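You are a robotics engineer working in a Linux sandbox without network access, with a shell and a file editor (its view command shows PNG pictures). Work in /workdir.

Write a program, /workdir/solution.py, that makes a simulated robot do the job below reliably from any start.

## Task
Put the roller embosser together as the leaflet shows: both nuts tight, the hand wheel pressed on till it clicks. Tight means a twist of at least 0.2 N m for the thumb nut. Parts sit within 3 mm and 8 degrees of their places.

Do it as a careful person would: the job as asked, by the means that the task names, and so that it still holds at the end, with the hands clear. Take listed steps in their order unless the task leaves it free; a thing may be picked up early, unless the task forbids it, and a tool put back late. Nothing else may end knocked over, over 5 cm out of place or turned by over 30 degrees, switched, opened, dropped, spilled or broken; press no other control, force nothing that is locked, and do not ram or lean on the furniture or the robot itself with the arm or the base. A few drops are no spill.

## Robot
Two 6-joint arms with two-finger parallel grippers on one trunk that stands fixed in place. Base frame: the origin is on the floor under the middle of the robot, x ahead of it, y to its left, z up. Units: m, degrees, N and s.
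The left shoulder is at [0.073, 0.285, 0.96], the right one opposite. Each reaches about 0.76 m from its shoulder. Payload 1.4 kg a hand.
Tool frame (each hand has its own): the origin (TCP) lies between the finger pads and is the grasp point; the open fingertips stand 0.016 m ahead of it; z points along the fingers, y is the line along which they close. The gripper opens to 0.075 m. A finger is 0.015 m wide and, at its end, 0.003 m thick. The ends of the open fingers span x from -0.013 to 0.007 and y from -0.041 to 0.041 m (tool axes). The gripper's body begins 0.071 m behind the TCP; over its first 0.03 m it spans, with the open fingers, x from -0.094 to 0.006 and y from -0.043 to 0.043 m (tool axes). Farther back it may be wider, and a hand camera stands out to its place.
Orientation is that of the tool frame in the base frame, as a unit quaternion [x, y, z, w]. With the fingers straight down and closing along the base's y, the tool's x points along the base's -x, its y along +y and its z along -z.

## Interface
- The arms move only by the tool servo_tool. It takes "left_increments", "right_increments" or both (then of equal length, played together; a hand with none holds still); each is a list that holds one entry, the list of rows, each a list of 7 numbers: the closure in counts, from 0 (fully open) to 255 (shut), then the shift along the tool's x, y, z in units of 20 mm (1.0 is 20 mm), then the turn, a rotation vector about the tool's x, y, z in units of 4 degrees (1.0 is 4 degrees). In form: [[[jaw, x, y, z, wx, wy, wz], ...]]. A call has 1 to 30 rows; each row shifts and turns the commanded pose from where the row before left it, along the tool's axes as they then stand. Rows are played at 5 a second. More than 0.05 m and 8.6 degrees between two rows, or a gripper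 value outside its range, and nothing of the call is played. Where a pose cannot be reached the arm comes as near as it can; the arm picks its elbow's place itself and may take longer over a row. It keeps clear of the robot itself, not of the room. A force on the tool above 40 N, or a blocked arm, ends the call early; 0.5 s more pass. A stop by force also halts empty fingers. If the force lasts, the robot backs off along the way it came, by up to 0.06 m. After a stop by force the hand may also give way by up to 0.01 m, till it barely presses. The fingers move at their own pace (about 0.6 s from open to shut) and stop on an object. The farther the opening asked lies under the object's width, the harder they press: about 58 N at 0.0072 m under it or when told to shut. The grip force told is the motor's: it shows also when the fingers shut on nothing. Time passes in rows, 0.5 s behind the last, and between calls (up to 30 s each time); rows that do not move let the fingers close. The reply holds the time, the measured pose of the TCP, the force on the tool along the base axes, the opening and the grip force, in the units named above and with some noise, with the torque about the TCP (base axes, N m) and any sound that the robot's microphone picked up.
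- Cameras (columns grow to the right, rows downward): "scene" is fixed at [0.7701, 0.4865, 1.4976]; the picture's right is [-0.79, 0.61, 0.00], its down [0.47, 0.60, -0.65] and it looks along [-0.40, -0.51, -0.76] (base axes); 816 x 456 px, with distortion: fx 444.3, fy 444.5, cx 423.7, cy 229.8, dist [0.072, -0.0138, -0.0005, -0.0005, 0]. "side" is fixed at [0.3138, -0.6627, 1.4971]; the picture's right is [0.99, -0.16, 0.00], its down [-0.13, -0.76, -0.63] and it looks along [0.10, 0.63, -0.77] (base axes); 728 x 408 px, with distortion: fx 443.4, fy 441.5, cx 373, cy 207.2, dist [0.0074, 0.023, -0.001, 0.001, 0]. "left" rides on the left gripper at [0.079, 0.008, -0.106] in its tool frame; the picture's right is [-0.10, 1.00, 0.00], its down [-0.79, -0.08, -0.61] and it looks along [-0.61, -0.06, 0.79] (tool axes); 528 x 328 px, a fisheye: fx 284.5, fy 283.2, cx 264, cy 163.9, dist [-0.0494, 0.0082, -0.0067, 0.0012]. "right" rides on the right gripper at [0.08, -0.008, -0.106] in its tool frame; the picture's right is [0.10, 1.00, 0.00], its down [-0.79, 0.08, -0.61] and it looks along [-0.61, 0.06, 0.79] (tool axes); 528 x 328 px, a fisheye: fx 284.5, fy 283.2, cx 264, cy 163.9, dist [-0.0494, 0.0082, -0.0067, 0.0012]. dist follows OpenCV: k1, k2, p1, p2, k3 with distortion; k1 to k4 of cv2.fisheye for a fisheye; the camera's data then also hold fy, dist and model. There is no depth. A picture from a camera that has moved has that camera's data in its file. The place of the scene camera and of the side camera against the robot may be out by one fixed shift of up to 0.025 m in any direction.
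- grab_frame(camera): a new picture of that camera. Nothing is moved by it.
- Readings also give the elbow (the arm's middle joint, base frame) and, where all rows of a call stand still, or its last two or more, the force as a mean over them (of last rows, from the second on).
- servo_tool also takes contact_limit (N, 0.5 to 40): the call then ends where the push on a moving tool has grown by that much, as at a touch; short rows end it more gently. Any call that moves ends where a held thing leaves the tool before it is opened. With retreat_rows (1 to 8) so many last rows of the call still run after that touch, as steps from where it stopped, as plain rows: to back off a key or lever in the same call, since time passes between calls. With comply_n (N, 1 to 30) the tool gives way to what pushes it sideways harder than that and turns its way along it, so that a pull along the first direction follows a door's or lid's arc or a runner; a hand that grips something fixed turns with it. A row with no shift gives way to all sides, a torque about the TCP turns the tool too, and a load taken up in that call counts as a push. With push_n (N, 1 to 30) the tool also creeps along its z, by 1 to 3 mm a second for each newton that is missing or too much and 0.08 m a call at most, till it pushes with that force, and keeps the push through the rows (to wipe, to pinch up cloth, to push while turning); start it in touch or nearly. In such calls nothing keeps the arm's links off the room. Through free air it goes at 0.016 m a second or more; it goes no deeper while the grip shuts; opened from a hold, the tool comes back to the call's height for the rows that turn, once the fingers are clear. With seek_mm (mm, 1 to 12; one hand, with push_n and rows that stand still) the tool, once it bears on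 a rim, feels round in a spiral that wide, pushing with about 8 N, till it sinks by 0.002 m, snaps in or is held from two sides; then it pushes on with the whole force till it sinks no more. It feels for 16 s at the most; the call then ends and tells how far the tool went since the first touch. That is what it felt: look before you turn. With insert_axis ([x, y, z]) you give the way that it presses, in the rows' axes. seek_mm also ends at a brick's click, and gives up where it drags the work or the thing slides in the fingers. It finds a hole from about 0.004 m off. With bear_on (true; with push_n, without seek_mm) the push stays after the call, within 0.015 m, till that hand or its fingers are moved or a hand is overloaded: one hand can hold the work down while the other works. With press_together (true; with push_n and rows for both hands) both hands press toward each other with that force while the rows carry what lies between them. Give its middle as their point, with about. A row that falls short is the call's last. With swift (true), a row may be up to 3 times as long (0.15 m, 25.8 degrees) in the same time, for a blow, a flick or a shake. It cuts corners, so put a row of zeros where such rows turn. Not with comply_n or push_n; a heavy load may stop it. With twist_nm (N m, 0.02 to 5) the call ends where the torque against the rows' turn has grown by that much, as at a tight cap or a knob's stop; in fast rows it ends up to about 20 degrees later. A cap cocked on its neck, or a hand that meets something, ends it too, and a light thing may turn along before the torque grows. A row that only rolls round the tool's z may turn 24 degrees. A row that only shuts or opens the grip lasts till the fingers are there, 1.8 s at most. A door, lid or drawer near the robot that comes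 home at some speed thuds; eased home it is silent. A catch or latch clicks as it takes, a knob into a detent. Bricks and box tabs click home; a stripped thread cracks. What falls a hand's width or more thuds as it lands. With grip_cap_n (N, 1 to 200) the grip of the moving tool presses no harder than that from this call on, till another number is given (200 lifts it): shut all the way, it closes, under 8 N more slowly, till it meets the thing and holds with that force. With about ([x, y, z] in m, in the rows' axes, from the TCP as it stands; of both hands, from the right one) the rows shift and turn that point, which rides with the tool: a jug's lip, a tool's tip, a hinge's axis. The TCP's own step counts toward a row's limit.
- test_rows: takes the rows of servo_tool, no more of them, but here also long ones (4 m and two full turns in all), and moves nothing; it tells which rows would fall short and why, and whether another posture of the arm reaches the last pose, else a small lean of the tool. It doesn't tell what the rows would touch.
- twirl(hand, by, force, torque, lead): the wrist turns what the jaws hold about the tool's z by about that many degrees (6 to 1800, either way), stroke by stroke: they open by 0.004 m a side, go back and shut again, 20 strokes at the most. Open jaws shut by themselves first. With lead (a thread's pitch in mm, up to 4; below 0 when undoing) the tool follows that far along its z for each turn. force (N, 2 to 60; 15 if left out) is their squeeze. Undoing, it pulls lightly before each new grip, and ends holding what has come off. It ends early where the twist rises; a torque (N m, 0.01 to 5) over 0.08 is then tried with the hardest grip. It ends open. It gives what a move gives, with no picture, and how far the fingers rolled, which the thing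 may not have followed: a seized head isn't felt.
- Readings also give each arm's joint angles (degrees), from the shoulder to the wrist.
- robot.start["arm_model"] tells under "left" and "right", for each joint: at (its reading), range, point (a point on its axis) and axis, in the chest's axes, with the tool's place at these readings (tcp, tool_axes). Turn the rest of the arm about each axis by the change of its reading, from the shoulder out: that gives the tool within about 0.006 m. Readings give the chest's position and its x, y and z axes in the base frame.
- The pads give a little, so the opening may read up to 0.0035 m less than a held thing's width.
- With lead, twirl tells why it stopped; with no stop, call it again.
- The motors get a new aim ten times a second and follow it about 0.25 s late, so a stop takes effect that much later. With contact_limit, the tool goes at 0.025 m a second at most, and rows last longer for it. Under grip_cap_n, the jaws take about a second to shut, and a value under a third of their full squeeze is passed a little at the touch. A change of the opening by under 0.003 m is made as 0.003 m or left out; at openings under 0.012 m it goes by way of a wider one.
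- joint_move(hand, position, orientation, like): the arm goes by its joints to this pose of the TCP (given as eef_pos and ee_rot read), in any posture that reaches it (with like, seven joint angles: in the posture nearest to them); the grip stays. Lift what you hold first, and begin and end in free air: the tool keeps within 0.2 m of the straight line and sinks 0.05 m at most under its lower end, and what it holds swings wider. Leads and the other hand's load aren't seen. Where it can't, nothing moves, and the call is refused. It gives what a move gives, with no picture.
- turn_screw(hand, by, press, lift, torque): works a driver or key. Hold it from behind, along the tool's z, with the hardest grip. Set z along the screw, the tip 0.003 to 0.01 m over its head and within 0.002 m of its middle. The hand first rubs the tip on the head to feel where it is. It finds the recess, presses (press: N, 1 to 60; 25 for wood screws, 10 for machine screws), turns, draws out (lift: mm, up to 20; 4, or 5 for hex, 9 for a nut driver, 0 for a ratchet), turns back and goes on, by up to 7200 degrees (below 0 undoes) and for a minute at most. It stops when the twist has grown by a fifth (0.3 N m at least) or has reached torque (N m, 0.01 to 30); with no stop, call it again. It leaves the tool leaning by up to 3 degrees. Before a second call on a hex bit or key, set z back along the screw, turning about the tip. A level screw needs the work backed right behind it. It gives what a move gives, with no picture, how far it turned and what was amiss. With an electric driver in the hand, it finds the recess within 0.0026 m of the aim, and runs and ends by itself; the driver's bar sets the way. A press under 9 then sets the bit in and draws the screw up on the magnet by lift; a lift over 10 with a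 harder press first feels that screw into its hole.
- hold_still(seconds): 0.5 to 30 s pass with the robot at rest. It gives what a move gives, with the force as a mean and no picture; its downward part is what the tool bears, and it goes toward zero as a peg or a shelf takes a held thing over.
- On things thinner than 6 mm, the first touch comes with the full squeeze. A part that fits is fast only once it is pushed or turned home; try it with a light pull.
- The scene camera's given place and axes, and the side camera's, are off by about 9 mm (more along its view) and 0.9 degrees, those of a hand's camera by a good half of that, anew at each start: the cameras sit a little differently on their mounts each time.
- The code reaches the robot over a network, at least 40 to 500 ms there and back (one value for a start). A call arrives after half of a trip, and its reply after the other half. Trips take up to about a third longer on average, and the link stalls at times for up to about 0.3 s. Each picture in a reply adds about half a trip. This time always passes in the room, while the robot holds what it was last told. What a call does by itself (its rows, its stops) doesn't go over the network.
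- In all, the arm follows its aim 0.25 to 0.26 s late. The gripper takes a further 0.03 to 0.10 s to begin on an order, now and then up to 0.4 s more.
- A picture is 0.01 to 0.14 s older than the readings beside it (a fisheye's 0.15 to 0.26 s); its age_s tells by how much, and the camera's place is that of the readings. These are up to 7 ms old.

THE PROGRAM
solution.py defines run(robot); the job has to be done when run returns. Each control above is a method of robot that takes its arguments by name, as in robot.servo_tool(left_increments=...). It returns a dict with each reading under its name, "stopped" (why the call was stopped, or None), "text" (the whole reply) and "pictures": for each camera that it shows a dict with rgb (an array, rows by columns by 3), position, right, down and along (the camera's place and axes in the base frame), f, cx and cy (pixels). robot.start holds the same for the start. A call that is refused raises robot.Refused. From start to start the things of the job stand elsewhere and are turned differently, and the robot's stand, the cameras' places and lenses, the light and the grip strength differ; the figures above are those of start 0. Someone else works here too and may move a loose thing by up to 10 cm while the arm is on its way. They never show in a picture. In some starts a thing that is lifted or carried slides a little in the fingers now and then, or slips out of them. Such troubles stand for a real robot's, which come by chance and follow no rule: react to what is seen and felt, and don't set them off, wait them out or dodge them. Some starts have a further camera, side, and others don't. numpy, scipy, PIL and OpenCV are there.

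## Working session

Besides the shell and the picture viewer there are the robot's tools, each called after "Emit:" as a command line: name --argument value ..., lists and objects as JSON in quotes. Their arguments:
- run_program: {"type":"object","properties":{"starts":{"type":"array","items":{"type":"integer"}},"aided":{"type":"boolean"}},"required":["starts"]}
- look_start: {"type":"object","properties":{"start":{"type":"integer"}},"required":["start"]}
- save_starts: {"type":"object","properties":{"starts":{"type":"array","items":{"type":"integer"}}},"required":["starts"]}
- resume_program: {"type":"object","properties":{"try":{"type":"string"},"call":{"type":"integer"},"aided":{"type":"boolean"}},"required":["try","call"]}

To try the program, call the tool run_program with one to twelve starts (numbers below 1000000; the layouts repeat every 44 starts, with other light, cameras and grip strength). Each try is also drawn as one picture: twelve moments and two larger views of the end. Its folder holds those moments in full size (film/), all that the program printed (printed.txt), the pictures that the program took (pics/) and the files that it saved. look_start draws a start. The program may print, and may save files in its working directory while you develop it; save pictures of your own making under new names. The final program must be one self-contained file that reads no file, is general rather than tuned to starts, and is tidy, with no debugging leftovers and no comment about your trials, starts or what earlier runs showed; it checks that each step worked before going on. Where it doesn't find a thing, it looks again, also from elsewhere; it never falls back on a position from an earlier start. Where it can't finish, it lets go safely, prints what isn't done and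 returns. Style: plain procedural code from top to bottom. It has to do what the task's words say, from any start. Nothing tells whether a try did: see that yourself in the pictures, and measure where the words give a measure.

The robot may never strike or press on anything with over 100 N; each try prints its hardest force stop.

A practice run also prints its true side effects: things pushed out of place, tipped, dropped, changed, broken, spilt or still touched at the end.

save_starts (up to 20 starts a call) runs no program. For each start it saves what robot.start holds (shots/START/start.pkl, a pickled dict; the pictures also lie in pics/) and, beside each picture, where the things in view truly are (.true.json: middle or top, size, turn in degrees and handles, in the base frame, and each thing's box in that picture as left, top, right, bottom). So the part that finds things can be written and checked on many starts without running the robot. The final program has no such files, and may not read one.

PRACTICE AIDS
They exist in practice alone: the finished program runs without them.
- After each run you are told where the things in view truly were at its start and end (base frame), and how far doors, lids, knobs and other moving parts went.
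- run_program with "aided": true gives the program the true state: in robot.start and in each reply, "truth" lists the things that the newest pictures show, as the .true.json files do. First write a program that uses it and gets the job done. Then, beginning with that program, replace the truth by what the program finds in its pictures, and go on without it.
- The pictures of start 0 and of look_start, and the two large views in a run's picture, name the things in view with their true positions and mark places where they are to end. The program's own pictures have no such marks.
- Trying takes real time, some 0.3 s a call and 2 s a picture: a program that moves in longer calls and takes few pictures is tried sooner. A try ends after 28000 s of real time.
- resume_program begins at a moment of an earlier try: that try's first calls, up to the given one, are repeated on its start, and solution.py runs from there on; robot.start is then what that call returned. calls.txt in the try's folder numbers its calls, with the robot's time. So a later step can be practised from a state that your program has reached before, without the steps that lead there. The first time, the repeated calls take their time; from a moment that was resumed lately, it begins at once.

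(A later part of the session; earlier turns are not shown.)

```bash
cd /workdir && cat src/e_fit.py src/j_survey.py
```

```text
# ---------------------------------------------------------------- fitting shapes to the views

def spread_of(metres, degrees, axes=np.eye(3)):
    """The covariance of a pose that is known so well along and about the given axes."""
    both = np.kron(np.eye(2), axes)
    return both @ np.diag(np.r_[np.ones(3) * metres, np.radians(np.ones(3) * degrees)] ** 2) @ both.T


def make_thing(kind, where, spread=None):
    return {"kind": kind, "shape": SHAPES[kind], "pose": where, "spread": spread, "seat": None, "unsure": False}


STAND = make_thing("stand", np.eye(4))


def make_view(arm, picture, opening):
    view = {"rgb": picture["rgb"], "lens": {key: picture[key] for key in ("f", "fy", "cx", "cy", "dist")}, "arm": arm,
            "opening": opening, "read": given_pose(picture) @ inverse(arm["given mount"]), **edge_images(picture["rgb"])}
    view["camera"] = expected_camera(view)
    return view


def expected_camera(view, step=np.zeros(14)):
    arm = view["arm"]
    return true_tool(arm, view["read"], arm["error"] + step) @ arm["mount"]


def hidden(view, points, others):
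    """Which points the gripper or one of the other things covers."""
    mount, eye = view["arm"]["mount"], view["camera"][:3, 3]
    in_tool = apply(mount @ inverse(view["camera"]), points)
    covered = blocked(gripper_shape(view["opening"])["pieces"][:7], in_tool, mount[:3, 3], 0.7 * MM, 1.2 * MM)
    lines = unit(points - eye)
    for other in list(others) + [STAND] * int(eye[0] < 0.17):
        near = (np.linalg.norm(np.cross(lines, other["pose"][:3, 3] - eye), axis=1) < other["shape"]["radius"] + MM) & ~covered
        if near.any() and other["kind"] != "mat":
            back = inverse(other["pose"])
            covered[near] = blocked(other["shape"]["pieces"], apply(back, points[near]), apply(back, eye), 0.4 * MM, 1.5 * MM)
    return covered


def visible_outline(view, thing, others):
    """The points and tangents, in the thing's frame, of the edges that the view can show."""
    where = inverse(view["camera"]) @ thing["pose"]
    points, tangents = outline(thing["shape"], inverse(where)[:3, 3])
    keep = in_picture(view, project(view["lens"], apply(where, points)), -20)
    keep[keep] = ~hidden(view, apply(thing["pose"], points[keep]), [other for other in others if other is not thing])
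    return points[keep], tangents[keep]


def edges_of(view, thing, points, tangents):
    return drawn_edges(view, inverse(view["camera"]) @ thing["pose"], points, tangents, thing["shape"]["step"])


def edge_terms(view, edges, reach):
    """How far each edge point has to move, its weight, and how well the picture already bears it out."""
    offsets, sure = match_edges(view, edges, reach)
    weights = 0.5 * sure * edges["length"] / (1 + (offsets / (0.3 * reach)) ** 2) ** 2
    return offsets, weights, sure * np.exp(-0.5 * (offsets / 0.8) ** 2)


def adjust(views, things, reaches, others=(), cameras=None, learn=()):
    """Moves the things, the cameras (if their spread is given) and the errors of the arms in learn till the edges fit.

    Each thing gets the spread of the fit, the length of its edges in view (pixels) and the share of them that is borne out."""
    first_camera, first_arm = 6 * len(things), 6 * (len(things) + len(views))
    priors = [(thing.get("expected", thing["pose"]), np.linalg.inv(thing["spread"])) for thing in things]
    errors, outlines = [arm["error"] for arm in learn], {}
    for turn_number, reach in enumerate(reaches):
        size = first_arm + 14 * len(learn)
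        matrix, pull = np.eye(size) * 1e-6, np.zeros(size)

        def add(columns, slopes, weights, wanted):
            weighted = slopes.T * weights if weights.ndim == 1 else slopes.T @ weights
            matrix[np.ix_(columns, columns)] += weighted @ slopes
            pull[columns] += weighted @ wanted

        for j, thing in enumerate(things):
            own = np.arange(6 * j, 6 * j + 6)
            add(own, np.eye(6), priors[j][1], gap(thing["pose"], priors[j][0]))
            lengths, borne = 1e-9, 0.0
            for i, view in enumerate(views):
                if turn_number % 3 == 0:
                    outlines[i, j] = visible_outline(view, thing, others)
                edges = edges_of(view, thing, *outlines[i, j])
                if len(edges["points"]) > 5:
                    offsets, weights, agrees = edge_terms(view, edges, reach)
                    lengths, borne = lengths + edges["length"].sum(), borne + agrees @ edges["length"]
                    eye = view["camera"]
                    slopes, points = edges["slope"] @ eye[:3, :3].T, apply(eye, edges["points"])
                    slopes = np.c_[slopes, np.cross(points - thing["pose"][:3, 3], slopes), -slopes, -np.cross(points - eye[:3, 3], slopes)]
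                    columns = own if cameras is None else np.r_[own, first_camera + 6 * i + np.arange(6)]
                    add(columns, slopes[:, :len(columns)], weights, offsets)
            thing["seen"], thing["support"] = lengths, borne / lengths
        for i, view in enumerate(() if cameras is None else views):
            expected, columns, slopes = expected_camera(view), first_camera + 6 * i + np.arange(6), np.eye(6)
            for k, arm in enumerate(learn):
                if arm is view["arm"]:
                    columns = np.r_[columns, first_arm + 14 * k + np.arange(14)]
                    slopes = np.c_[slopes, np.transpose([gap(expected, expected_camera(view, step)) for step in np.eye(14) * 1e-4]) * -1e4]
            add(columns, slopes, np.linalg.inv(cameras), gap(view["camera"], expected))
        for k, arm in enumerate(learn):
            add(first_arm + 14 * k + np.arange(14), np.eye(14), arm["error weights"], errors[k] - arm["error"])
        spreads = np.linalg.inv(matrix)
        step = spreads @ pull
        for j, thing in enumerate(things):
            thing["pose"] = nudged(thing["pose"], step[6 * j:6 * j + 6])
            thing["fit spread"] = spreads[6 * j:6 * j + 6, 6 * j:6 * j + 6]
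        for i, view in enumerate(views):
            view["camera"] = nudged(view["camera"], step[first_camera + 6 * i:][:6])
        for k, arm in enumerate(learn):
            own = slice(first_arm + 14 * k, first_arm + 14 * k + 14)
            arm["error"], arm["fit weights"] = arm["error"] + step[own], np.linalg.inv(spreads[own, own])


def agreement(field, pixels, normals):
    """How well a line field bears out edges at these pixels (-1 to 1)."""
    found = sample(field, pixels)
    return found[..., 0] * (normals[..., 0] ** 2 - normals[..., 1] ** 2) + found[..., 1] * 2 * normals[..., 0] * normals[..., 1]


def find_mount(arm, views):
    """Finds where the camera sits on its hand from the fingers' outline. Returns the share of it that fits."""
    def edges_in(view, mount):
        return drawn_edges(view, inverse(mount), *finger_edges(view["opening"]), 0.8 * MM)

    mount = arm["given mount"]
    moves = np.stack(np.meshgrid(*[np.arange(-14, 14.1, 1.5) * MM] * 3), -1).reshape(-1, 3)
    scores = -np.linalg.norm(moves, axis=1)
    for view in views:
        edges = {key: values[::4] for key, values in edges_in(view, mount).items()}
        pixels = project(view["lens"], (edges["points"] - (moves @ mount[:3, :3])[:, None]).reshape(-1, 3))
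        scores = scores + agreement(line_field(view, 1.5), pixels.reshape(len(moves), -1, 2), edges["normals"]).mean(1)
    mount = shift(*moves[np.argmax(scores)]) @ mount
    for reach in (5, 4, 3, 3, 2, 2):
        matrix = np.linalg.inv(spread_of(6 * MM, 0.4))
        pull, support = matrix @ gap(mount, arm["given mount"]), []
        for view in views:
            edges = edges_in(view, mount)
            offsets, weights, agrees = edge_terms(view, edges, reach)
            slopes = -np.c_[edges["slope"] @ mount[:3, :3].T, np.cross(edges["points"], edges["slope"]) @ mount[:3, :3].T]
            matrix, pull = matrix + slopes.T * weights @ slopes / len(views), pull + slopes.T @ (weights * offsets) / len(views)
            support.append(agrees.mean())
        mount = nudged(mount, np.linalg.solve(matrix, pull))
    arm["mount"] = mount
    return max(support)


def thinned(edges, count):
    """So many of the edge points, evenly spread along the edges."""
    total = np.cumsum(edges["length"])
    chosen = np.searchsorted(total, spaced(0, total[-1], total[-1] / count))
    return {key: values[chosen] for key, values in edges.items()}


def search_step(shown, pivot, spread, count=700):
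    """The small step of things that best brings their edges onto the lines of the views. Shown holds views with edges."""
    rng, root, groups = np.random.default_rng(0), np.linalg.cholesky(spread), []
    for view, edges in shown:
        if edges["length"].sum() > 40:
            edges = thinned(edges, 120)
            drift = edges["drift"] @ view["camera"][:3, :3].T
            drift = np.dstack([drift, np.cross((apply(view["camera"], edges["points"]) - pivot)[:, None], drift)])
            groups.append((line_field(view, 2.0), edges, (drift @ root).reshape(-1, 6)))
    tries = np.vstack([np.zeros(6), rng.normal(size=(2 * count, 6))])
    for shrink in (0.5, 0.3, 0.18, 0.1, 0):
        scores = -0.004 * (tries ** 2).sum(1)
        for field, edges, drift in groups:
            scores += agreement(field, edges["pixels"] + (tries @ drift.T).reshape(len(tries), -1, 2), edges["normals"]).mean(1) / len(groups)
        best = tries[np.argsort(-scores)[:15]]
        tries = np.vstack([best, best[rng.integers(15, size=count // 2)] + shrink * rng.normal(size=(count // 2, 6))])
    return root @ best[0]


def search_camera(view, things, others, spread):
    """Roughly aligns a view's camera with things whose places are known. The spread is that of the tool."""
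    pivot = (view["camera"] @ inverse(view["arm"]["mount"]))[:3, 3]
    parts = [edges_of(view, thing, *visible_outline(view, thing, others)) for thing in things]
    edges = {key: np.concatenate([part[key] for part in parts]) for key in parts[0]}
    view["camera"] = nudged(view["camera"], -search_step([(view, edges)], pivot, spread), pivot)


def search_thing(views, thing, others):
    """Roughly aligns a thing with the views, within its spread."""
    shown = [(view, edges_of(view, thing, *visible_outline(view, thing, others))) for view in views]
    thing["pose"] = nudged(thing["pose"], search_step(shown, thing["pose"][:3, 3], thing["spread"]))


# ---------------------------------------------------------------- surveying the table

NEARLY_SHUT = 0.014
SURVEY_SPOTS = {"left": [(-50, 270), (140, 330), (80, 60), (-110, 60)],
                "right": [(-110, -80), (60, -170), (-70, -270), (150, -400), (20, -440), (-120, -430)]}


def first_views(cell):
    """The pictures of the start and one from each arm's resting place. They tell how the cameras sit and where the mat is."""
    views = [make_view(arm, cell["robot"].start["pictures"][arm["hand"]], arm["opening"]) for arm in cell["arms"]]
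    ways = []
    for arm in cell["arms"]:
        arm["asked"] = NEARLY_SHUT
        way = through_joints(arm, park_joints(arm))
        ways.append((arm, way + way[-1:]))
    play(cell, ways)
    return views + [take_view(cell, arm) for arm in cell["arms"]]


def view_of(cell, arm, spot, distance, aside=0):
    park(cell, other_arm(cell, arm))
    if not arm["held"]:
        arm["asked"] = NEARLY_SHUT
    travel(cell, arm, viewpoint(cell, arm, spot, distance, aside)[0])
    return take_view(cell, arm)


def tour(cell, arm, aside=0):
    return [view_of(cell, arm, apply(cell["mat"]["pose"], (x * MM, y * MM, 0)), 0.29, aside) for x, y in SURVEY_SPOTS[arm["hand"]]]


def best_viewer(cell, spot):
    return min((arm for arm in cell["arms"] if not arm["held"]), key=lambda arm: np.linalg.norm(spot - arm["shoulder"]))


def align(cell, view, doubted=None):
    """Fits a view's camera to the mat and to the parts that lie where they are known to."""
    known = [thing for thing in cell["things"] if thing is not doubted and not (thing["seat"] and doubted is cell["frame"])
             and np.linalg.norm(thing["pose"][:3, 3] - view["camera"][:3, 3]) < 0.25 + thing["shape"]["radius"]]
    known = [dict(thing, spread=spread_of(0.7 * MM, 0.5)) for thing in [cell["mat"]] + known]
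    search_camera(view, known, known, spread_of(2 * MM, 0.5))
    adjust([view], known, (3, 3, 2), known, CAMERA_SPREAD)
    view["match"] = sum(thing["seen"] * thing["support"] for thing in known) / sum(thing["seen"] for thing in known)
    view["arm"]["beyond"] = gap(true_tool(view["arm"], view["read"]), view["camera"] @ inverse(view["arm"]["mount"]))


def prepare(cell, view):
    align(cell, view)
    study_colours(cell, view)
    return view


def missing(cell, kind):
    return COUNTS[kind] - sum(thing["kind"] == kind for thing in cell["things"])


def accept(cell, views, thing):
    """Adds a part to those known, if it is borne out and in no other's place."""
    if not thing or thing["seen"] < 60 or thing["support"] < LEAST_SUPPORT[thing["kind"]] or thing["colour"] < -0.55:
        return False
    if any(overlap(thing, other) for other in cell["things"]):
        return False
    if thing["kind"] in ("flower", "wheel") and thing["pose"][:3, 0] @ cell["mat"]["pose"][:3, 1] > 0:
        thing["pose"] = thing["pose"] @ turn(Z, 180)
    cell["things"].append(thing)
    for view in views:
        cover(view, thing["shape"]["pieces"], thing["pose"], thing["shape"]["radius"])
    return True


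def find_parts(cell, views, kind, closer_looks=0):
    """Finds the missing parts of a kind in the views, taking so many closer views of places that are in doubt."""
    images = [evidence(view, kind) for view in views]
    for place, turns in likely_places(cell, views, images, kind, 2 * missing(cell, kind) + 3):
        taken = any(distance_to(thing["shape"]["pieces"], apply(inverse(thing["pose"]), place + 0.01 * Z)[None])[0] < 0.006 for thing in cell["things"])
        if missing(cell, kind) and not taken:
            if closer_looks:
                distance = 0.19 if SHAPES[kind]["radius"] < 0.04 else 0.25
                views.append(prepare(cell, view_of(cell, best_viewer(cell, place), place, distance, 30)))
                images.append(evidence(views[-1], kind))
                closer_looks -= 1
            accept(cell, views, fit_at(cell, views, images, kind, place, turns, cell["things"], 0.02 if kind == "double" else 0.008))


def fit_together(cell, views):
    """Fits the mat, the parts, the cameras and the arms' errors to each other."""
    mat, things = cell["mat"], cell["things"]
    mat["spread"] = spread_of(4 * MM, (0.001, 0.001, 2))
    for thing in things:
        level = np.abs(thing["pose"][2, :3]).max() > np.cos(np.radians(0.5)) and thing["kind"] != "bridge"
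        thing["spread"] = spread_of(4 * MM, (0.1, 0.1, 4) if level else 4)
    for arm in cell["arms"]:
        arm["error"] = usual_error(arm)
    adjust(views, [mat] + things, (4, 4, 3, 2, 2, 2), things, CAMERA_SPREAD, cell["arms"])
    cell["ground"], cell["rests"] = make_thing("ground", mat["pose"]), make_thing("rests", mat["pose"])
    cell["leaflet"] = make_thing("leaflet", mat["pose"] @ LEAFLET_ON_MAT)


def study_views(cell, views):
    for arm in cell["arms"]:
        find_white(arm, [view for view in views if view["arm"] is arm])
    cell["mat"] = find_mat(views)
    align_with_mat(views, cell["mat"], cell["arms"])
    fit_together(cell, views)
    for view in views:
        study_colours(cell, view)
    for kind in COUNTS:
        find_parts(cell, views, kind)
        if kind in ("frame", "feed"):
            for view in views:
                search_camera(view, [cell["mat"]] + cell["things"], cell["things"], spread_of(4 * MM, 1.2))
            fit_together(cell, views)
    fit_together(cell, views)
    for arm in cell["arms"]:
        arm["error weights"] = 0.5 * (arm["fit weights"] + arm["error weights"])


def survey(cell):
    """Finds the mat and the parts, and learns by how much each arm's readings are out."""
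    views = first_views(cell)
    for arm in cell["arms"]:
        own = [view for view in views if view["arm"] is arm]
        find_mount(arm, own)
        find_white(arm, own)
    cell["mat"] = find_mat(views)
    if not cell["mat"]:
        raise Trouble("the mat with the kit was not found")
    for arm in cell["arms"]:
        views += tour(cell, arm)
    study_views(cell, views)
    for kind in COUNTS:
        if missing(cell, kind):
            find_parts(cell, views, kind, 3)
    if missing(cell, "frame"):
        search(cell, "frame")
    if missing(cell, "frame"):
        raise Trouble("the frame was not found")
    cell["frame"] = next(thing for thing in cell["things"] if thing["kind"] == "frame")


def search(cell, kind, near=None):
    """Looks for a missing part: round the place where it was, then over the whole table, each time from other sides."""
    for aside in (0, 40, -40):
        views = []
        if near is not None:
            views += [prepare(cell, view_of(cell, best_viewer(cell, near), near + offset * Y, 0.3, aside)) for offset in (0.04, -0.04)]
            find_parts(cell, views, kind, 0)
        if missing(cell, kind):
            views += [prepare(cell, view) for arm in cell["arms"] if not arm["held"] for view in tour(cell, arm, aside)]
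            find_parts(cell, views, kind, 0)
        if missing(cell, kind):
            find_parts(cell, views, kind, 4)
        if not missing(cell, kind):
            return
```

```bash
cd /workdir && cat src/k_plan.py
```

```text
# ---------------------------------------------------------------- planning how to take a part and where to put it

def seat(kind, name, y, z, x=0.0, turned=np.eye(4)):
    return {"kind": kind, "name": name, "pose": shift(x * MM, y * MM, z * MM) @ turned}


def pair(kind, name, z, turned=np.eye(4)):
    return [seat(kind, name, AXIS_Y, z, x, turned) for x in (-SLOT_X, SLOT_X)]


# The parts' places in the frame, in the leaflet's order.
SEATS = (pair("half", "lower half bearing", SILL + 7) + [seat("rubber", "rubber roller", AXIS_Y, SILL + 14)]
         + pair("double", "double bearing", SILL + 29) + [seat("flower", "flower roller", AXIS_Y, SILL + 44)]
         + pair("half", "upper half bearing", SILL + 51, turn(X, 180)) + pair("pad", "spring pad", SILL + 64)
         + [seat("bridge", "top bridge", AXIS_Y, POST_TOP + 3)]
         + [seat("nut", "thumb nut", AXIS_Y + s * STUD_Y, POST_TOP + 11, s * SLOT_X) for s in (-1, 1)]
         + [seat("feed", "feed plate", FEED_Y, FEED_TOP + 5.5), seat("wheel", "hand wheel", AXIS_Y, SILL + 14, 104)])
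SLIDERS = ("half", "double", "pad")
SMALL = SLIDERS + ("nut",)
HALF_TURNS = [np.eye(4), turn(Z, 180)]
ALL_HALF_TURNS = HALF_TURNS + [turn(X, 180), turn(Y, 180)]
ROLLS = [turn(X, angle) for angle in range(0, 360, 10)]
# The turns after which a part is the same as before.
SYMMETRIES = {"half": HALF_TURNS, "double": ALL_HALF_TURNS, "pad": ALL_HALF_TURNS, "bridge": HALF_TURNS, "feed": HALF_TURNS,
              "rubber": ROLLS, "flower": ROLLS, "wheel": ROLLS,
              "nut": [turn(Z, angle) @ turn(X, over) for angle in range(0, 360, 15) for over in (0, 180)]}
LOOK_ALIKES = dict(SYMMETRIES, wheel=[roll @ half for roll in ROLLS for half in HALF_TURNS])


def patch(*boxes):
    """Points a millimetre apart on flat boxes."""
    return np.vstack([np.stack(np.meshgrid(*[spaced(*sorted(span), 1) for span in np.reshape(box, (3, 2))]), -1).reshape(-1, 3) for box in boxes])


def pinches(axis, width, lobes, anchors, depths, least, angles=range(0, 360, 10), extra=0.0):
    """Grasps across an axis, with an anchor so far before the TCP, whose fingers cover the least area (mm2) of each lobe."""
    closing, first, found = np.eye(3)[axis], Z if axis < 2 else X, []
    for angle in angles:
        along = -spin(np.radians(angle) * closing) @ first
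        for sign in (1, -1):
            axes = np.transpose([np.cross(sign * closing, along), sign * closing, along])
            for anchor in anchors:
                for aside, depth in [(aside, depth) for aside in (0, -4) for depth in depths]:
                    tcp = anchor - axes @ (aside, 0, depth)
                    x, _, z = np.transpose((np.vstack(lobes) - tcp) @ axes)
                    covered = (z < 14.5) & (x < 5.5) & (x > np.interp(-z, -FINGER[:, 0], FINGER[:, 1]) + 1)
                    area = min(part.sum() for part in np.split(covered, len(lobes)))
                    if area >= least:
                        cost = extra + 12 * np.sqrt(least / area) + 0.3 * abs(aside) + 0.08 * np.linalg.norm(anchor)
                        found.append((pose(axes, tcp * MM), width * MM, cost, axis))
    return found


def slider_grasps(height, upper, lower):
    top, middle = height / 2, [np.zeros(3)]
    face = patch((0, 0, -5.5, 5.5, lower - top, top - upper), *[(0, 0, t * 5.5, t * 16, -top, top) for t in (-1, 1)])
    depths = (5, 9, 12, 15, 19) if height > 20 else (5, 8, 10, 11.5, 13, 14.5)
    return (pinches(0, 19, [face], middle, depths, 40)
            + pinches(1, 32, [patch((s * 6.5, s * 9.5, 0, 0, -top, top)) for s in (-1, 1)], middle, depths, 5, extra=8)
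            + [grasp for s in (-1, 1) for grasp in pinches(1, 32, [patch((s * 6.5, s * 9.5, 0, 0, -top, top))], [s * 8 * X], (6, 10), 22, extra=30)]
            + pinches(2, height, [patch((-9.5, 9.5, t * 5.5, t * 11, 0, 0)) for t in (-1, 1)], middle, (5, 8, 10), 8, extra=5))


def make_grasps(kind):
    """The grasps of a kind of part: poses of the tool in its frame, widths, costs and closing axes."""
    from_above, middle = range(-50, 51, 10), [np.zeros(3)]
    if kind in SLIDERS:
        found = slider_grasps(*{"half": (14, 5, 0), "double": (30, 5, 5), "pad": (12, 0, 0)}[kind])
    elif kind in ROLLERS:
        found = pinches(1, 30, [patch((-49, 49, 0, 0, -1.5, 1.5))], np.outer((0, -15, 15, -28, 28), X), (5, 8), 30, from_above)
    elif kind == "bridge":
        found = pinches(1, 24, [patch((-66, 66, 0, 0, -3, 3))], np.outer((0, -25, 25, -50, 50), X), (9, 11, 12.5, 14, 14.7, 15.5), 10, from_above)
        found += pinches(0, 24, [patch((80, 80, 13, 30, -3, 3))], [np.array([80, 22.5, 0])], (11, 12.5, 14), 15, from_above, 30)
        found += pinches(0, 24, [patch((80, 80, -13, -30, -3, 3))], [np.array([80, -22.5, 0])], (11, 12.5, 14), 15, from_above, 30)
    elif kind == "feed":
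        found = pinches(1, 44, [patch((-66, 66, 0, 0, -5.5, -1.5))], np.outer((0, -20, 20), X) - 3.5 * Z, (8, 10, 12), 25, from_above)
        found += pinches(0, 3, [patch((48.5, 48.5, -22, 22, -1.5, 5.5))], np.outer((-12, 12), Y) + (48.5, 0, 2), (11, 12.5, 14), 20, from_above)
    elif kind == "nut":
        found = pinches(1, 26, [patch((-1.5, 1.5, 0, 0, -5, 5))], middle, (9, 11, 12, 13.5), 12, range(-90, 91, 10))
        found += pinches(2, 10, [patch((-9, 9, -9, 9, 0, 0))], middle, (10, 14), 40, [90], 5)
    else:
        found = pinches(1, 48, [patch((-7, 7, 0, 0, -1.5, 1.5))], middle, (5,), 25, from_above)
        found += pinches(0, 14, [patch((0, 0, -17, 17, -17, 17))], middle, (10, 18), 60, [0], 5)
    return dict(zip(("poses", "widths", "costs", "axes"), map(np.array, zip(*found))))


def rise_past(pieces, points, direction, margin):
    """How far the points have to move in a direction to be past the convex pieces, grown by the margin, for good."""
    planes, starts = np.vstack(pieces), np.cumsum([0] + [len(piece) for piece in pieces[:-1]])
    slope = planes[:, :3] @ direction
    slope[np.abs(slope) < 1e-6] = 1e-6
    where = (margin - planes[:, 3:] - planes[:, :3] @ points.T) / slope[:, None]
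    leave = np.minimum.reduceat(np.where(slope[:, None] > 0, where, np.inf), starts)
    enter = np.maximum.reduceat(np.where(slope[:, None] < 0, where, -np.inf), starts)
    return leave[enter < leave].max(initial=-1.0)


def needed_rise(tool, opening, things, direction, margin):
    """How far the gripper has to be drawn back in a direction to be clear of the things from there on."""
    gripper, rises = gripper_shape(opening), [-1.0]
    for thing in things:
        local = inverse(thing["pose"]) @ tool
        points, corners, way = apply(local, gripper["points"]), thing["shape"]["corners"], direction @ thing["pose"][:3, :3]
        low, high = corners.min(0) - 0.03, corners.max(0) + 0.03
        near = ((points > low) & (points < high)).all(1)
        if near.any():
            rises.append(rise_past(thing["shape"]["pieces"], points[near], way, margin))
            if thing["kind"] not in ("ground", "leaflet", "stand"):
                edges = apply(inverse(local), thing["shape"]["points"][::2])
                rises.append(rise_past(gripper["pieces"], edges[np.abs(edges[:, 1]) < 0.07], -direction @ tool[:3, :3], margin))
    return max(rises)


# The gripper's outermost points: those of a finger, which move with it, and those of the body and the camera.
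FINGER_POINTS = np.array([(6, 0, 16), (-4.7, 0, 16), (6, 2.6, 16), (-4.7, 2.6, 16), (-13.2, 2, 8), (-12, 8, -12), (-45, 7, -26), (-94, 10, -42)]) * MM
BODY_POINTS = np.array([(x, y, z) for x, half_width, z in ((-96, 48, -56), (8, 48, -56), (98, 22, -92)) for y in (-half_width, 0, half_width)]) * MM
LEAST_GAP = {"bridge": 0.2 * MM, "nut": 0.8 * MM}
# How far a part may be left to fall or slide into its place, and onto the mat.
MOST_DROP, MOST_DROP_ON_MAT = {"half": 18 * MM, "double": 12 * MM, "pad": 6 * MM, "rubber": 3 * MM, "flower": 3 * MM}, 5 * MM
REGRASP_COST = 45
# The last stretch to a grasp runs along the fingers.
APPROACH = 0.018
# Turns of the tool against a grasp (degrees). A part squares itself in closing fingers, and falls flat where it is let go tipped.
SQUARE = [(0, 0, 0)]
ASKEW = [(a, 0, b) for a in (0, 12, -12, 24, -24) for b in (0, 12, -12, 24, -24)]
TIPPED = [(0, a, 0) for a in (0, 12, -12, 24, -24)]


def outer_points(tools, openings):
    """For each tool pose and opening, the gripper's outermost points."""
    finger = FINGER_POINTS + np.multiply.outer(openings, Y / 2)[:, None]
    points = np.hstack([finger, finger * (1, -1, 1), np.tile(BODY_POINTS, (len(tools), 1, 1))])
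    return points @ tools[:, :3, :3].transpose(0, 2, 1) + tools[:, None, :3, 3]


def touching(points, things):
    """Which sets of points have one inside one of the things."""
    found = np.zeros(len(points), bool)
    if len(points):
        low, high = points.min((0, 1)), points.max((0, 1))
        for thing in things:
            corners = apply(thing["pose"], thing["shape"]["corners"])
            if (corners.min(0) < high).all() and (corners.max(0) > low).all():
                near = ((points > corners.min(0)) & (points < corners.max(0))).all(2) & ~found[:, None]
                found[np.nonzero(near)[0][distance_to(thing["shape"]["pieces"], apply(inverse(thing["pose"]), points[near])) < 0]] = True
    return found


def reach_costs(cell, tools):
    """For each arm and tool pose, a cost that grows with the tilt and near the joints' ends; infinite beyond them."""
    costs = []
    for arm in cell["arms"]:
        room = joint_room(arm, tools)
        close = np.maximum(0.15 - np.hypot(*(tools[:, :2, 3] - arm["shoulder"][:2]).T), 0)
        roll = np.abs(np.degrees(joints_at(arm, tools)[:, 4:])) @ (0.05, 0.03)
        costs.append(np.where(room > 0, 0.2 * np.maximum(9 - room, 0) ** 2 + 1000 * close + roll, np.inf))
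    return np.array(costs) + 0.005 * np.degrees(np.arccos(np.clip(-tools[:, 2, 2], -1, 1))) ** 2


def hover_pose(tool):
    return shift(z=0.022) @ tool @ shift(z=-APPROACH)


def obstacles(cell, thing):
    return [other for other in cell["things"] + [cell["rests"], cell["leaflet"]] if other is not thing]


def station(cell, thing, where, role, skews=SQUARE):
    """A pose where a part is taken, laid down or seated, with the costs of that by arm, variant (symmetry and skew) and grasp."""
    kind = thing["kind"]
    if kind not in cell["grasps"]:
        cell["grasps"][kind] = make_grasps(kind)
    grasps, symmetries = cell["grasps"][kind], np.array(SYMMETRIES[kind] * len(skews))
    skews = np.repeat(skews, len(SYMMETRIES[kind]), axis=0)
    turns = np.array([nudged(np.eye(4), np.r_[0, 0, 0, np.radians(skew)], 0.01 * Z) for skew in skews])
    poses, sizes = where @ symmetries, np.linalg.norm(skews, axis=1)
    usable = np.einsum("vi,gij,vj->vg", poses[:, 2, :3], grasps["poses"][:, :3, :3], turns[:, :3, 2]) < -0.55
    if role == "seat":
        usable &= grasps["axes"] == (0 if kind in SLIDERS + ("feed",) else 1)
    variant, grasp = np.nonzero(usable)
    tools = poses[variant] @ grasps["poses"][grasp] @ turns[variant]
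    drops = {"take": 0 * sizes, "lay": MOST_DROP_ON_MAT + 0.2 * MM * sizes, "seat": 0 * sizes + MOST_DROP.get(kind, 0)}[role]
    points = outer_points(tools, grasps["widths"][grasp] + 5 * MM) + drops[variant, None, None] * Z
    free = ~touching(points, [cell["ground"], STAND] + obstacles(cell, thing))
    costs = np.full((2,) + usable.shape, np.inf, np.float32)
    costs[:, variant[free], grasp[free]] = reach_costs(cell, tools[free]) + grasps["costs"][grasp[free]] / 2 + sizes[variant[free]]
    return {"role": role, "poses": poses, "symmetries": symmetries, "turns": turns, "sizes": sizes, "drops": drops,
            "costs": costs, "best": costs.min(1), "checked": {}}


def check_grasp(cell, thing, place, variant, grasp):
    """Raises the cost of a grasp at a station by what stands in its way, and notes how it is done. Returns the rise in cost."""
    kind, grasps, others = thing["kind"], cell["grasps"][thing["kind"]], obstacles(cell, thing)
    tool, width = place["poses"][variant] @ grasps["poses"][grasp] @ place["turns"][variant], grasps["widths"][grasp]
    held, rise, extra = tool @ inverse(grasps["poses"][grasp]), 0.0, np.inf
    way = cell["frame"]["pose"][:3, 0] if (kind, place["role"]) == ("wheel", "seat") else Z
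    if place["role"] == "take":
        for side, margin, cost in ((7, 3, 0), (4.5, 2, 6), (3, 0.8, 20)):
            opening = min(width + (2 * side + 0.45 * place["sizes"][variant]) * MM, 0.074)
            if (needed_rise(tool, opening, [cell["ground"]], Z, LEAST_GAP.get(kind, 1.2 * MM)) <= 0
                    and needed_rise(tool, opening, others, -tool[:3, 2], margin * MM) <= 0):
                eye = apply(hover_pose(tool), cell["arms"][0]["mount"][:3, 3] * (1, 0, 1))
                extra = cost + 40 * blocked(STAND["shape"]["pieces"], thing["pose"][None, :3, 3] - 0.015 * X, eye)[0]
                break
    else:
        opening = width + (5 if place["role"] == "seat" else 12) * MM
        rise = max(needed_rise(tool, opening, others + [cell["ground"]], way, 1.5 * MM), needed_rise(tool, width, others, way, 1.5 * MM), 0)
        if place["role"] == "lay":
            rise = max(rise, cell["mat"]["pose"][2, 3] - apply(held, thing["shape"]["corners"])[:, 2].min())
        if rise <= place["drops"][variant]:
            extra = 700 * rise
    passed = (tool, tool @ shift(z=-APPROACH) if place["role"] == "take" else shift(*0.055 * way[:2]) @ tool)
    if extra < np.inf and any(needed_rise(one, opening, [STAND], Z, 0.01) > 0 for one in passed):
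        extra = np.inf
    place["checked"][variant, grasp] = {"opening": opening, "rise": rise, "held": held, "pose": place["poses"][variant],
                                        "symmetry": place["symmetries"][variant], "skew": place["turns"][variant]}
    place["costs"][:, variant, grasp] += extra
    place["best"][:, grasp] = place["costs"][:, :, grasp].min(1)
    return extra


def cheapest_way(start, stages, goal):
    """The cheapest series of moves from the start by way of up to two stages: its cost, and for each move its ends, arm and grasp."""
    arriving, onward = [goal["best"]], []
    if stages:
        laying, taking = [np.array([stage[end]["best"] for stage in stages]) for end in (0, 1)]
        for _ in range(2):
            onward.append((taking + arriving[-1]).min((1, 2)) + REGRASP_COST)
            arriving.append((laying + onward[-1][:, None, None]).min(0))
    totals = [(start["best"] + table).min() for table in arriving]
    moves, here = [], start
    for level in range(int(np.argmin(totals)), -1, -1):
        arm, grasp = np.unravel_index((here["best"] + arriving[level]).argmin(), here["best"].shape)
        there, following = stages[np.argmin(laying[:, arm, grasp] + onward[level - 1])] if level else (goal, None)
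        moves.append((here, there, arm, grasp))
        here = following
    return min(totals), moves


def first_move(cell, thing, start, stages, goal, bound=np.inf):
    """The first move on the cheapest way all of whose grasps are free of obstacles, or None if that costs more than the bound."""
    for _ in range(1500):
        cost, moves = cheapest_way(start, stages, goal)
        if cost >= bound:
            break
        ends = [(place, place["costs"][arm, :, grasp].argmin(), grasp) for here, there, arm, grasp in moves for place in (here, there)]
        if not any(end[1:] not in end[0]["checked"] and check_grasp(cell, thing, *end) > 2 for end in ends):
            (_, there, arm, grasp), grasps = moves[0], cell["grasps"][thing["kind"]]
            taking, release = [place["checked"][variant, grasp] for place, variant, _ in ends[:2]]
            return {"cost": cost, "moves": len(moves), "thing": thing, "arm": cell["arms"][arm], "final": there["role"] == "seat", "release": release,
                    "grasp": grasps["poses"][grasp], "width": grasps["widths"][grasp], **{key: taking[key] for key in ("opening", "symmetry", "skew")}}
    return None


def room_on_mat(cell, things):
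    """For each spot of the grid, how far it is from the things; tall things count as nearer."""
    room = np.full(GRID.shape[:2], np.inf)
    for thing in things:
        points = apply(inverse(cell["mat"]["pose"]) @ thing["pose"], thing["shape"]["skin"])
        for height in (-1, 0.02, 0.04, 0.08):
            free = np.ones(GRID.shape[:2], np.uint8)
            free[grid_places(points[points[:, 2] > height])] = 0
            room = np.minimum(room, 4 * MM * cv2.distanceTransform(free, cv2.DIST_L2, 5) - 0.6 * max(height, 0))
    return room


def grid_places(points):
    """The rows and columns of the grid's spots nearest to points given on the mat."""
    places = ((points[..., :2] - GRID[0, 0, :2]) / (4 * MM)).round().astype(int)
    return tuple(np.moveaxis(np.clip(places, 0, np.array(GRID.shape[:2]) - 1), -1, 0))


def resting_places(cell, thing, avoid=()):
    """Poses in which the part can lie on the mat: for each way of lying and each arm, one that it reaches well and that has room round it."""
    kind, mat, found = thing["kind"], cell["mat"]["pose"], []
    room = room_on_mat(cell, cell["things"] + [cell["rests"]] + list(avoid))
    spots = GRID[::3, ::3][(np.abs(GRID[::3, ::3, :2]) < (MAT_HALF - 30) * MM).all(2)]
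    distances = [np.abs(np.linalg.norm((apply(mat, spots) - arm["shoulder"])[:, :2], axis=1) - 0.31) for arm in cell["arms"]]
    for lie in [lie for lie, _ in LIES[kind] if lie is UPRIGHT or kind == "half" and lie is not ON_END]:
        for yaw in range(0, 360 if kind == "wheel" or lie is ON_SIDE else 180, 20):
            outline_points = spots[:, None] + apply(turn(Z, yaw) @ lie, thing["shape"]["points"][::12])
            crowding = 4 * np.maximum(0.03 - room[grid_places(outline_points)].min(1), 0)
            crowding += 2 * np.maximum(np.abs(outline_points[..., :2]) - MAT_HALF * MM, 0).max((1, 2))
            for distance in distances:
                best = np.argmin(distance + crowding + (crowding > 0.1))
                found.append(resting(cell, kind, mat @ shift(*spots[best]) @ turn(Z, yaw) @ lie))
    return found


def plan_move(cell, things, where):
    """The next move of whichever of the parts is most easily brought to a pose in the frame, or None."""
    kind, best = things[0]["kind"], None
    goal = station(cell, things[0], where, "seat")
    for taking, laying, good_enough in ((SQUARE, None, 55), (ASKEW, None, 70), (ASKEW, SQUARE, 130), (ASKEW, TIPPED, np.inf)):
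        places = resting_places(cell, things[0]) if laying and kind not in ROLLERS else []
        stages = [(station(cell, things[0], place, "lay", laying if kind in SMALL else SQUARE), station(cell, things[0], place, "take")) for place in places]
        for thing in things:
            start = station(cell, thing, thing["pose"], "take", taking if kind in SMALL + ("bridge",) else SQUARE)
            best = first_move(cell, thing, start, stages, goal, best["cost"] if best else np.inf) or best
        if best and best["cost"] < good_enough:
            break
    return best


def plan_aside(cell, thing, avoid):
    """A move of a part to a free spot that is clear of the things to be avoided, or None."""
    start, best = station(cell, thing, thing["pose"], "take", ASKEW), None
    for place in resting_places(cell, thing, avoid):
        best = first_move(cell, thing, start, [], station(cell, thing, place, "lay", TIPPED), best["cost"] if best else np.inf) or best
    return best
```

```bash
cd /workdir && cat src/l_handle.py src/m_frame.py
```

```text
# ---------------------------------------------------------------- taking a part and setting it down

# A held part's blurred outline makes it seem nearer to the camera by this much.
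SEEN_NEARER = 1.1 * MM


def advance(cell, arm, tool, speed=0.08, share=1.0, **options):
    """Moves the command by what lies between the tool and a pose, so that the arm's present lag is made up for."""
    step = share * gap(arm["read"], reading_for(arm, tool))
    return play(cell, [(arm, line(arm["aim"], nudged(arm["aim"], step), speed))], **options)


def settle_at(cell, arm, tool, tolerance=0.8 * MM, tries=3):
    for _ in range(tries):
        distance, angle = apart(tool_now(arm), tool)
        if distance > tolerance or angle > 0.8:
            advance(cell, arm, tool, share=0.85)


def refit(cell, view, thing):
    """Fits a loose part to a close view. Returns whether it is still about there."""
    kind, guesses = thing["kind"], []
    for look_alike in [np.eye(4)] + [turn(X, 180)] * (kind == "half"):
        guess = make_thing(kind, thing["pose"] @ look_alike, spread_of((3.5 * MM, 3.5 * MM, 1.5 * MM), (1.5, 1.5, 6 if kind in SLIDERS else 1.5)))
        others = [other for other in cell["things"] if other is not thing]
        search_thing([view], guess, others)
        settle(cell, [view], guess, others, (4, 3, 2))
        guesses.append(guess)
    if (thing["unsure"] or max(guess["support"] for guess in guesses) < LEAST_SUPPORT[kind] + 0.12) and SHAPES[kind]["radius"] < 0.04:
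        study_colours(cell, view, thing)
        turns = [pose(cell["mat"]["pose"][:3, :3]) @ one for one in orientations(kind)]
        guesses += filter(None, [fit_at(cell, [view], [evidence(view, kind)], kind, thing["pose"][:3, 3], turns, others, 0.014)])
    best = max(guesses, key=merit)
    if kind == "half":
        best["pose"] = with_groove(view, best["pose"], thing["pose"])
    else:
        best["pose"] = min((best["pose"] @ same for same in LOOK_ALIKES[kind]), key=lambda one: apart(one, thing["pose"])[1])
    thing["pose"], thing["support"], thing["unsure"] = best["pose"], best["support"], False
    return best["support"] > LEAST_SUPPORT[kind] and best["seen"] > 60


def grasp_pose(plan):
    """The planned grasp on the part as it is now known."""
    return plan["thing"]["pose"] @ plan["symmetry"] @ plan["grasp"] @ plan["skew"]


def hover_over(cell, plan):
    """Brings the open fingers over the part and looks at it. Returns whether it is there."""
    arm = plan["arm"]
    park(cell, other_arm(cell, arm))
    arm["asked"] = max(plan["opening"], 0.04)
    travel(cell, arm, hover_pose(grasp_pose(plan)))
    if plan["thing"]["seat"]:
        return look_at_frame(cell, arm)["frame seen"]
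    view = take_view(cell, arm)
    align(cell, view, plan["thing"])
    return refit(cell, view, plan["thing"])


def take(cell, plan):
    """Closes the fingers on the part and lifts it. Returns whether it is in the hand."""
    arm, thing, tool = plan["arm"], plan["thing"], grasp_pose(plan)
    arm["asked"] = plan["opening"]
    advance(cell, arm, tool @ shift(z=-APPROACH))
    settle_at(cell, arm, tool @ shift(z=-APPROACH), 1.2 * MM, 2)
    advance(cell, arm, tool)
    settle_at(cell, arm, tool, 1.2 * MM, 1)
    set_opening(cell, arm, 0.0)
    if not grips(arm, plan["width"]):
        thing["unsure"] = True
        let_go(cell, arm, plan["opening"], -APPROACH * tool[:3, 2])
        return False
    arm["in hand"] = arm["as taken"] = squared_up(inverse(tool_now(arm)) @ thing["pose"] @ plan["symmetry"], inverse(plan["grasp"]))
    arm["way back"] = {"held": tool_now(arm) @ arm["in hand"], "pose": thing["pose"], "rise": 0.0, "opening": plan["opening"]}
    arm["held"], arm["width"], thing["seat"] = thing, plan["width"], None
    advance(cell, arm, shift(z=0.03) @ tool_now(arm))
    return True


def squared_up(in_hand, planned):
    """The pose in the hand that the closing fingers leave: as planned, but for what can slide between flat pads."""
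    return nudged(planned, gap(planned, in_hand) * (1, 0, 1, 0, 1, 0))


def let_go(cell, arm, opening, away):
    """Opens the fingers, draws the hand back so far, and raises it clear of everything."""
    arm["held"] = None
    set_opening(cell, arm, opening)
    back = shift(*away) @ tool_now(arm)
    way = [reading_for(arm, tool) for tool in (back, shift(z=needed_lift(cell, arm, back)) @ back)]
    way = [nudged(arm["aim"], gap(arm["read"], reading)) for reading in way]
    play(cell, [(arm, line(arm["aim"], way[0], 0.06) + line(way[0], way[1], 0.12))])


def move_frame(cell, where):
    """Notes a new pose of the frame, with all that is in it."""
    for thing in cell["things"]:
        if thing["seat"]:
            thing["pose"] = where @ thing["seat"]["pose"]
    cell["frame"]["pose"] = where


def fit_held(cell, view):
    """Fits the pose in the hand of what the hand holds: as it was taken, or slid in the fingers if that fits clearly better."""
    arm = view["arm"]
    tool, guesses = tool_now(arm), []
    others = [thing for thing in cell["things"] if thing is not arm["held"]]
    for slide in (1, 3.5):
        guess = make_thing(arm["held"]["kind"], tool @ arm["in hand"], spread_of(np.array([1.5 * slide, 0.6, 1.2 * slide]) * MM, (1.2, 4 * slide, 1.2), tool[:3, :3]))
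        guess["expected"] = tool @ arm["as taken"]
        search_thing([view], guess, others)
        adjust([view], [guess], (4, 3, 3, 2, 2), others)
        guesses.append(guess)
    slid = merit(guesses[1]) > 1.5 * max(merit(guesses[0]), 0) + 15
    best = guesses[1] if slid else guesses[0]
    if best["seen"] > 80:
        arm["in hand"] = inverse(tool) @ shift(*SEEN_NEARER * unit((best["pose"] - view["camera"])[:3, 3])) @ best["pose"]
        arm["as taken"] = arm["in hand"] if slid else arm["as taken"]
    arm["held"].update(pose=tool @ arm["in hand"], support=best["support"], seen=best["seen"])


def set_down(cell, arm, release):
    """Lays the held part down."""
    thing, end = arm["held"], shift(z=release["rise"]) @ release["held"]
    travel(cell, arm, shift(z=0.02) @ end @ inverse(arm["in hand"]))
    view = take_view(cell, arm)
    align(cell, view, thing)
    fit_held(cell, view)
    settle_at(cell, arm, shift(z=0.008) @ end @ inverse(arm["in hand"]), 1.5 * MM)
    advance(cell, arm, shift(z=-2.5 * MM) @ end @ inverse(arm["in hand"]), 0.03)
    let_go(cell, arm, release["opening"], -0.025 * tool_now(arm)[:3, 2])
    thing["pose"], thing["unsure"] = release["pose"], apart(release["pose"], release["held"])[1] > 5


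def look_for(cell, thing):
    """Forgets where a part was and looks for it, beginning there."""
    cell["things"] = [other for other in cell["things"] if other is not thing]
    search(cell, thing["kind"], thing["pose"][:3, 3] * (1, 1, 0) + cell["mat"]["pose"][2, 3] * Z)


def pick_up(cell, plan):
    """Looks at the part, and takes it if it lies as planned. Returns whether it is in the hand."""
    thing, before = plan["thing"], plan["thing"]["pose"]
    if not hover_over(cell, plan):
        look_for(cell, thing)
        return False
    distance, angle = apart(before, thing["pose"])
    return distance < 0.008 and angle < 10 and take(cell, plan)


def recover(cell, plan):
    """After a slip: raises the empty hand and looks for the part."""
    let_go(cell, plan["arm"], plan["opening"], 0.02 * Z)
    look_for(cell, plan["thing"])


def lay_aside(cell, thing, avoid):
    """Moves a part to a free spot that is clear of the things to be avoided."""
    for _ in range(4):
        plan = any(other is thing for other in cell["things"]) and plan_aside(cell, thing, avoid)
        try:
            if plan and pick_up(cell, plan):
                set_down(cell, plan["arm"], plan["release"])
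                return
        except Slip:
            recover(cell, plan)


def look_at_frame(cell, arm):
    """Takes a view and fits the frame, the hand's place and the pose of what it holds. Returns the view."""
    view = take_view(cell, arm)
    frame = make_thing("frame", cell["frame"]["pose"], spread_of((2.5 * MM, 2.5 * MM, 0.01 * MM), (0.01, 0.01, 1)))
    others = [thing for thing in cell["things"] if thing is not cell["frame"]]
    view["camera"] = tool_now(arm) @ arm["mount"]
    search_camera(view, [frame], others, spread_of(2 * MM, 0.6))
    adjust([view], [frame], (4, 3, 3, 2, 2), others, CAMERA_SPREAD)
    view["frame seen"] = frame["support"] > LEAST_SUPPORT["frame"] or frame["seen"] < 150
    cell["frame"]["support"] = frame["support"]
    if view["frame seen"]:
        move_frame(cell, frame["pose"])
        arm["beyond"] = gap(true_tool(arm, arm["read"]), view["camera"] @ inverse(arm["mount"]))
    view["camera"] = tool_now(arm) @ arm["mount"]
    if arm["held"]:
        fit_held(cell, view)
    return view


# ---------------------------------------------------------------- sliding the frame to where both hands reach it

WORK_SPOT, WORK_YAWS = np.array([0.39, 0.0]), (122, 114, 107)
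BASE_HALF = np.array([94, 62.5]) * MM
# With its aim this far above the grasp, the soft arm bears a good half of the frame's weight.
EASING = 0.024


def clamp_fits(cell, where, spare):
    """Whether the hand wheel can be pressed with the frame at this pose or that much nearer to the robot."""
    return all(clamp_costs(cell, shift(-nearer) @ where).min() < 20 for nearer in (0, spare))


def working_place(cell):
    """The pose for the frame: near the robot, with room to turn there, and with its back to the right arm."""
    spots = apply(cell["mat"]["pose"], [(x * MM, y * MM, 0) for x in range(-100, 53, 8) for y in range(-128, 129, 16)])
    costs = (((spots[:, :2] - WORK_SPOT) / (0.06, 0.1)) ** 2).sum(1) + 9 * (spots[:, 0] < WORK_SPOT[0] - 0.008)
    for thing in cell["things"] + [cell["rests"]]:
        if thing is not cell["frame"] and not thing["seat"]:
            points = apply(thing["pose"], thing["shape"]["points"][::6])
            room = np.linalg.norm(spots[:, None, :2] - points[:, :2], axis=2).min(1) - np.linalg.norm(BASE_HALF)
            costs += np.minimum((np.maximum(0.05 - room, 0) / 0.025) ** 4, 0.7 if thing["kind"] in SMALL else np.inf)
    ranked = sorted((cost + 0.02 * (WORK_YAWS[0] - yaw), k, yaw) for k, cost in enumerate(costs) for yaw in WORK_YAWS)
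    places = [shift(*spots[k]) @ turn(Z, yaw) for _, k, yaw in ranked[:120]]
    return next((place for spare in (0.015, 0.006) for place in places if clamp_fits(cell, place, spare)), places[0])


def frame_path(start, end):
    """Poses of the frame while it first slides and then turns."""
    step = gap(start, end) * (1, 1, 0, 0, 0, 1)
    slides, turns = int(np.linalg.norm(step[:3]) / 0.009) + 1, int(np.degrees(abs(step[5])) / 4.5) + 1
    shares = [(k / slides, 0) for k in range(slides)] + [(1, k / turns) for k in range(turns)] + [(1, 1)]
    return np.array([nudged(start, step * np.repeat(share, 3)) for share in shares])


def in_the_way(thing, path):
    points = apply(thing["pose"], thing["shape"]["points"][::6])
    gaps = [np.linalg.norm(np.maximum(np.abs(apply(inverse(one), points)[:, :2]) - BASE_HALF, 0), axis=1).min() for one in path]
    return min(gaps) < min(0.02, gaps[0] - 0.003) or gaps[-1] < 0.025


def post_grasps(cell):
    """Grasps on the frame's tall posts, with their widths, whose open fingers are clear of the frame and of what is in it."""
    found = []
    frame = [make_thing("frame", np.eye(4))] + [make_thing(thing["kind"], thing["seat"]["pose"]) for thing in cell["things"] if thing["seat"]]
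    for x in (-SLOT_X, SLOT_X):
        for axis, width, y in ((0, 12, AXIS_Y - STUD_Y), (0, 12, AXIS_Y + STUD_Y), (1, 60, AXIS_Y)):
            for tilt in range(-40, 41, 10):
                for closing in np.outer((1, -1), np.eye(3)[axis]):
                    along = -spin(np.radians(tilt) * closing) @ Z
                    tool = pose(np.transpose([np.cross(closing, along), closing, along]), np.array([x, y, 74]) * MM) @ shift(4 * MM)
                    opening = min((width + 22) * MM, 0.075)
                    if outer_points(tool[None], [opening])[0, :, 2].min() > 0.052 and needed_rise(tool, opening, frame, -along, 4 * MM) <= 0:
                        found.append((tool, width * MM, opening))
    return found


def plan_drag(cell, path):
    """The arm and grasp that take the frame farthest along its path, and the part of the path that they manage."""
    grasps, choices = post_grasps(cell), []
    if not grasps:
        return None
    tools = path @ np.array([grasp for grasp, _, _ in grasps])[:, None]
    all_costs = reach_costs(cell, tools.reshape(-1, 4, 4)).reshape(2, len(grasps), -1)
    for arm, arm_costs in zip(cell["arms"], all_costs):
        for grasp, costs in zip(grasps, arm_costs):
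            count = np.argmax(np.r_[costs > 22, True])
            if count:
                choices.append((count - 0.1 * costs[:count].max() - 0.1 * costs[0], count, arm, grasp))
    best = None
    for mark, count, arm, (grasp, width, opening) in sorted(choices, key=lambda choice: -choice[0]):
        if best and mark <= best["mark"]:
            break
        free = next((k for k in range(0, count, 3) if needed_rise(path[k] @ grasp, opening, [STAND, cell["leaflet"]], Z, 0.022) > 0), count + 2) - 2
        if free > 1 and (not best or mark - count + free > best["mark"]):
            best = {"mark": mark - count + free, "path": path[:free], "thing": cell["frame"], "arm": arm, "grasp": grasp,
                    "width": width, "opening": opening, "symmetry": np.eye(4), "skew": np.eye(4)}
    return best


def drag(cell, plan):
    """Takes the frame by a post, lifts that end off the mat, slides it along the planned path and lets it go."""
    arm, frame = plan["arm"], cell["frame"]
    settle_at(cell, arm, grasp_pose(plan) @ shift(z=-0.04), 2 * MM, 1)
    advance(cell, arm, grasp_pose(plan))
    set_opening(cell, arm, 0.0)
    if grips(arm, plan["width"]):
        in_hand, sag = inverse(tool_now(arm)) @ frame["pose"], gap(arm["read"], arm["aim"])
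        tools = [one @ inverse(in_hand) for one in frame_path(frame["pose"], plan["path"][-1])]
        way = [shift(z=EASING) @ nudged(reading_for(arm, tool), sag) for tool in tools]
        moving = play(cell, [(arm, line(arm["aim"], way[0], 0.06) + way + way[-1:])])
        for _ in range(3):
            behind = gap(tool_now(arm) @ in_hand, plan["path"][-1]) * (1, 1, 0, 0, 0, 1)
            if moving and (np.linalg.norm(behind[:2]) > 8 * MM or abs(behind[5]) > np.radians(3)):
                pivot = (arm["aim"] @ in_hand)[:3, 3]
                moving = play(cell, [(arm, line(arm["aim"], nudged(arm["aim"], 0.8 * behind, pivot), 0.05))])
        rested = tool_now(arm) @ in_hand
        move_frame(cell, shift(*rested[:2, 3], frame["pose"][2, 3]) @ turn(Z, heading(rested[:3, 0])))
        play(cell, [(arm, line(arm["aim"], nudged(reading_for(arm, frame["pose"] @ inverse(in_hand)), sag), 0.04))])
    let_go(cell, arm, plan["opening"], -0.05 * tool_now(arm)[:3, 2])


def fit_frame(cell, view, doubt):
    """Fits the frame, which may be so far (m) from where it was. Returns whether the view bears it out."""
    guess = make_thing("frame", cell["frame"]["pose"], spread_of((doubt, doubt, 0.01 * MM), (0.01, 0.01, 500 * doubt)))
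    others = [thing for thing in cell["things"] if thing is not cell["frame"]]
    search_thing([view], guess, others)
    adjust([view], [guess], (5, 4, 3, 3, 2, 2), others)
    if guess["support"] > LEAST_SUPPORT["frame"]:
        move_frame(cell, guess["pose"])
    return guess["support"] > LEAST_SUPPORT["frame"]


def find_frame(cell):
    """Looks at the frame, and searches for it if it isn't there."""
    frame = cell["frame"]
    spot = apply(frame["pose"], 0.04 * Z)
    view = view_of(cell, best_viewer(cell, spot), spot, 0.25)
    align(cell, view, frame)
    if not fit_frame(cell, view, 0.008):
        built = [thing for thing in cell["things"] if thing is frame or thing["seat"]]
        cell["things"] = [thing for thing in cell["things"] if not (thing is frame or thing["seat"])]
        search(cell, "frame", frame["pose"][:3, 3])
        if missing(cell, "frame"):
            raise Trouble("the frame was not found")
        found = cell["things"].pop()
        cell["things"] += built
        move_frame(cell, found["pose"])


def bring_frame(cell):
    """Slides and turns the frame to its working place, first laying aside what is in its way."""
    goal, frame = working_place(cell), cell["frame"]
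    for _ in range(8):
        distance, angle = apart(frame["pose"], goal)
        if distance < 0.022 and angle < 10 and clamp_fits(cell, frame["pose"], 0.006):
            return
        path = frame_path(frame["pose"], goal)
        ghosts = [make_thing("frame", one) for one in path[::-6]]
        for thing in [thing for thing in cell["things"] if thing["kind"] in SMALL and not thing["seat"] and in_the_way(thing, path)]:
            lay_aside(cell, thing, ghosts)
        plan = plan_drag(cell, path)
        if not plan:
            return
        arm = plan["arm"]
        park(cell, other_arm(cell, arm))
        arm["asked"] = plan["opening"]
        travel(cell, arm, grasp_pose(plan) @ shift(z=-0.06))
        if look_at_frame(cell, arm)["frame seen"]:
            drag(cell, plan)
        find_frame(cell)
```

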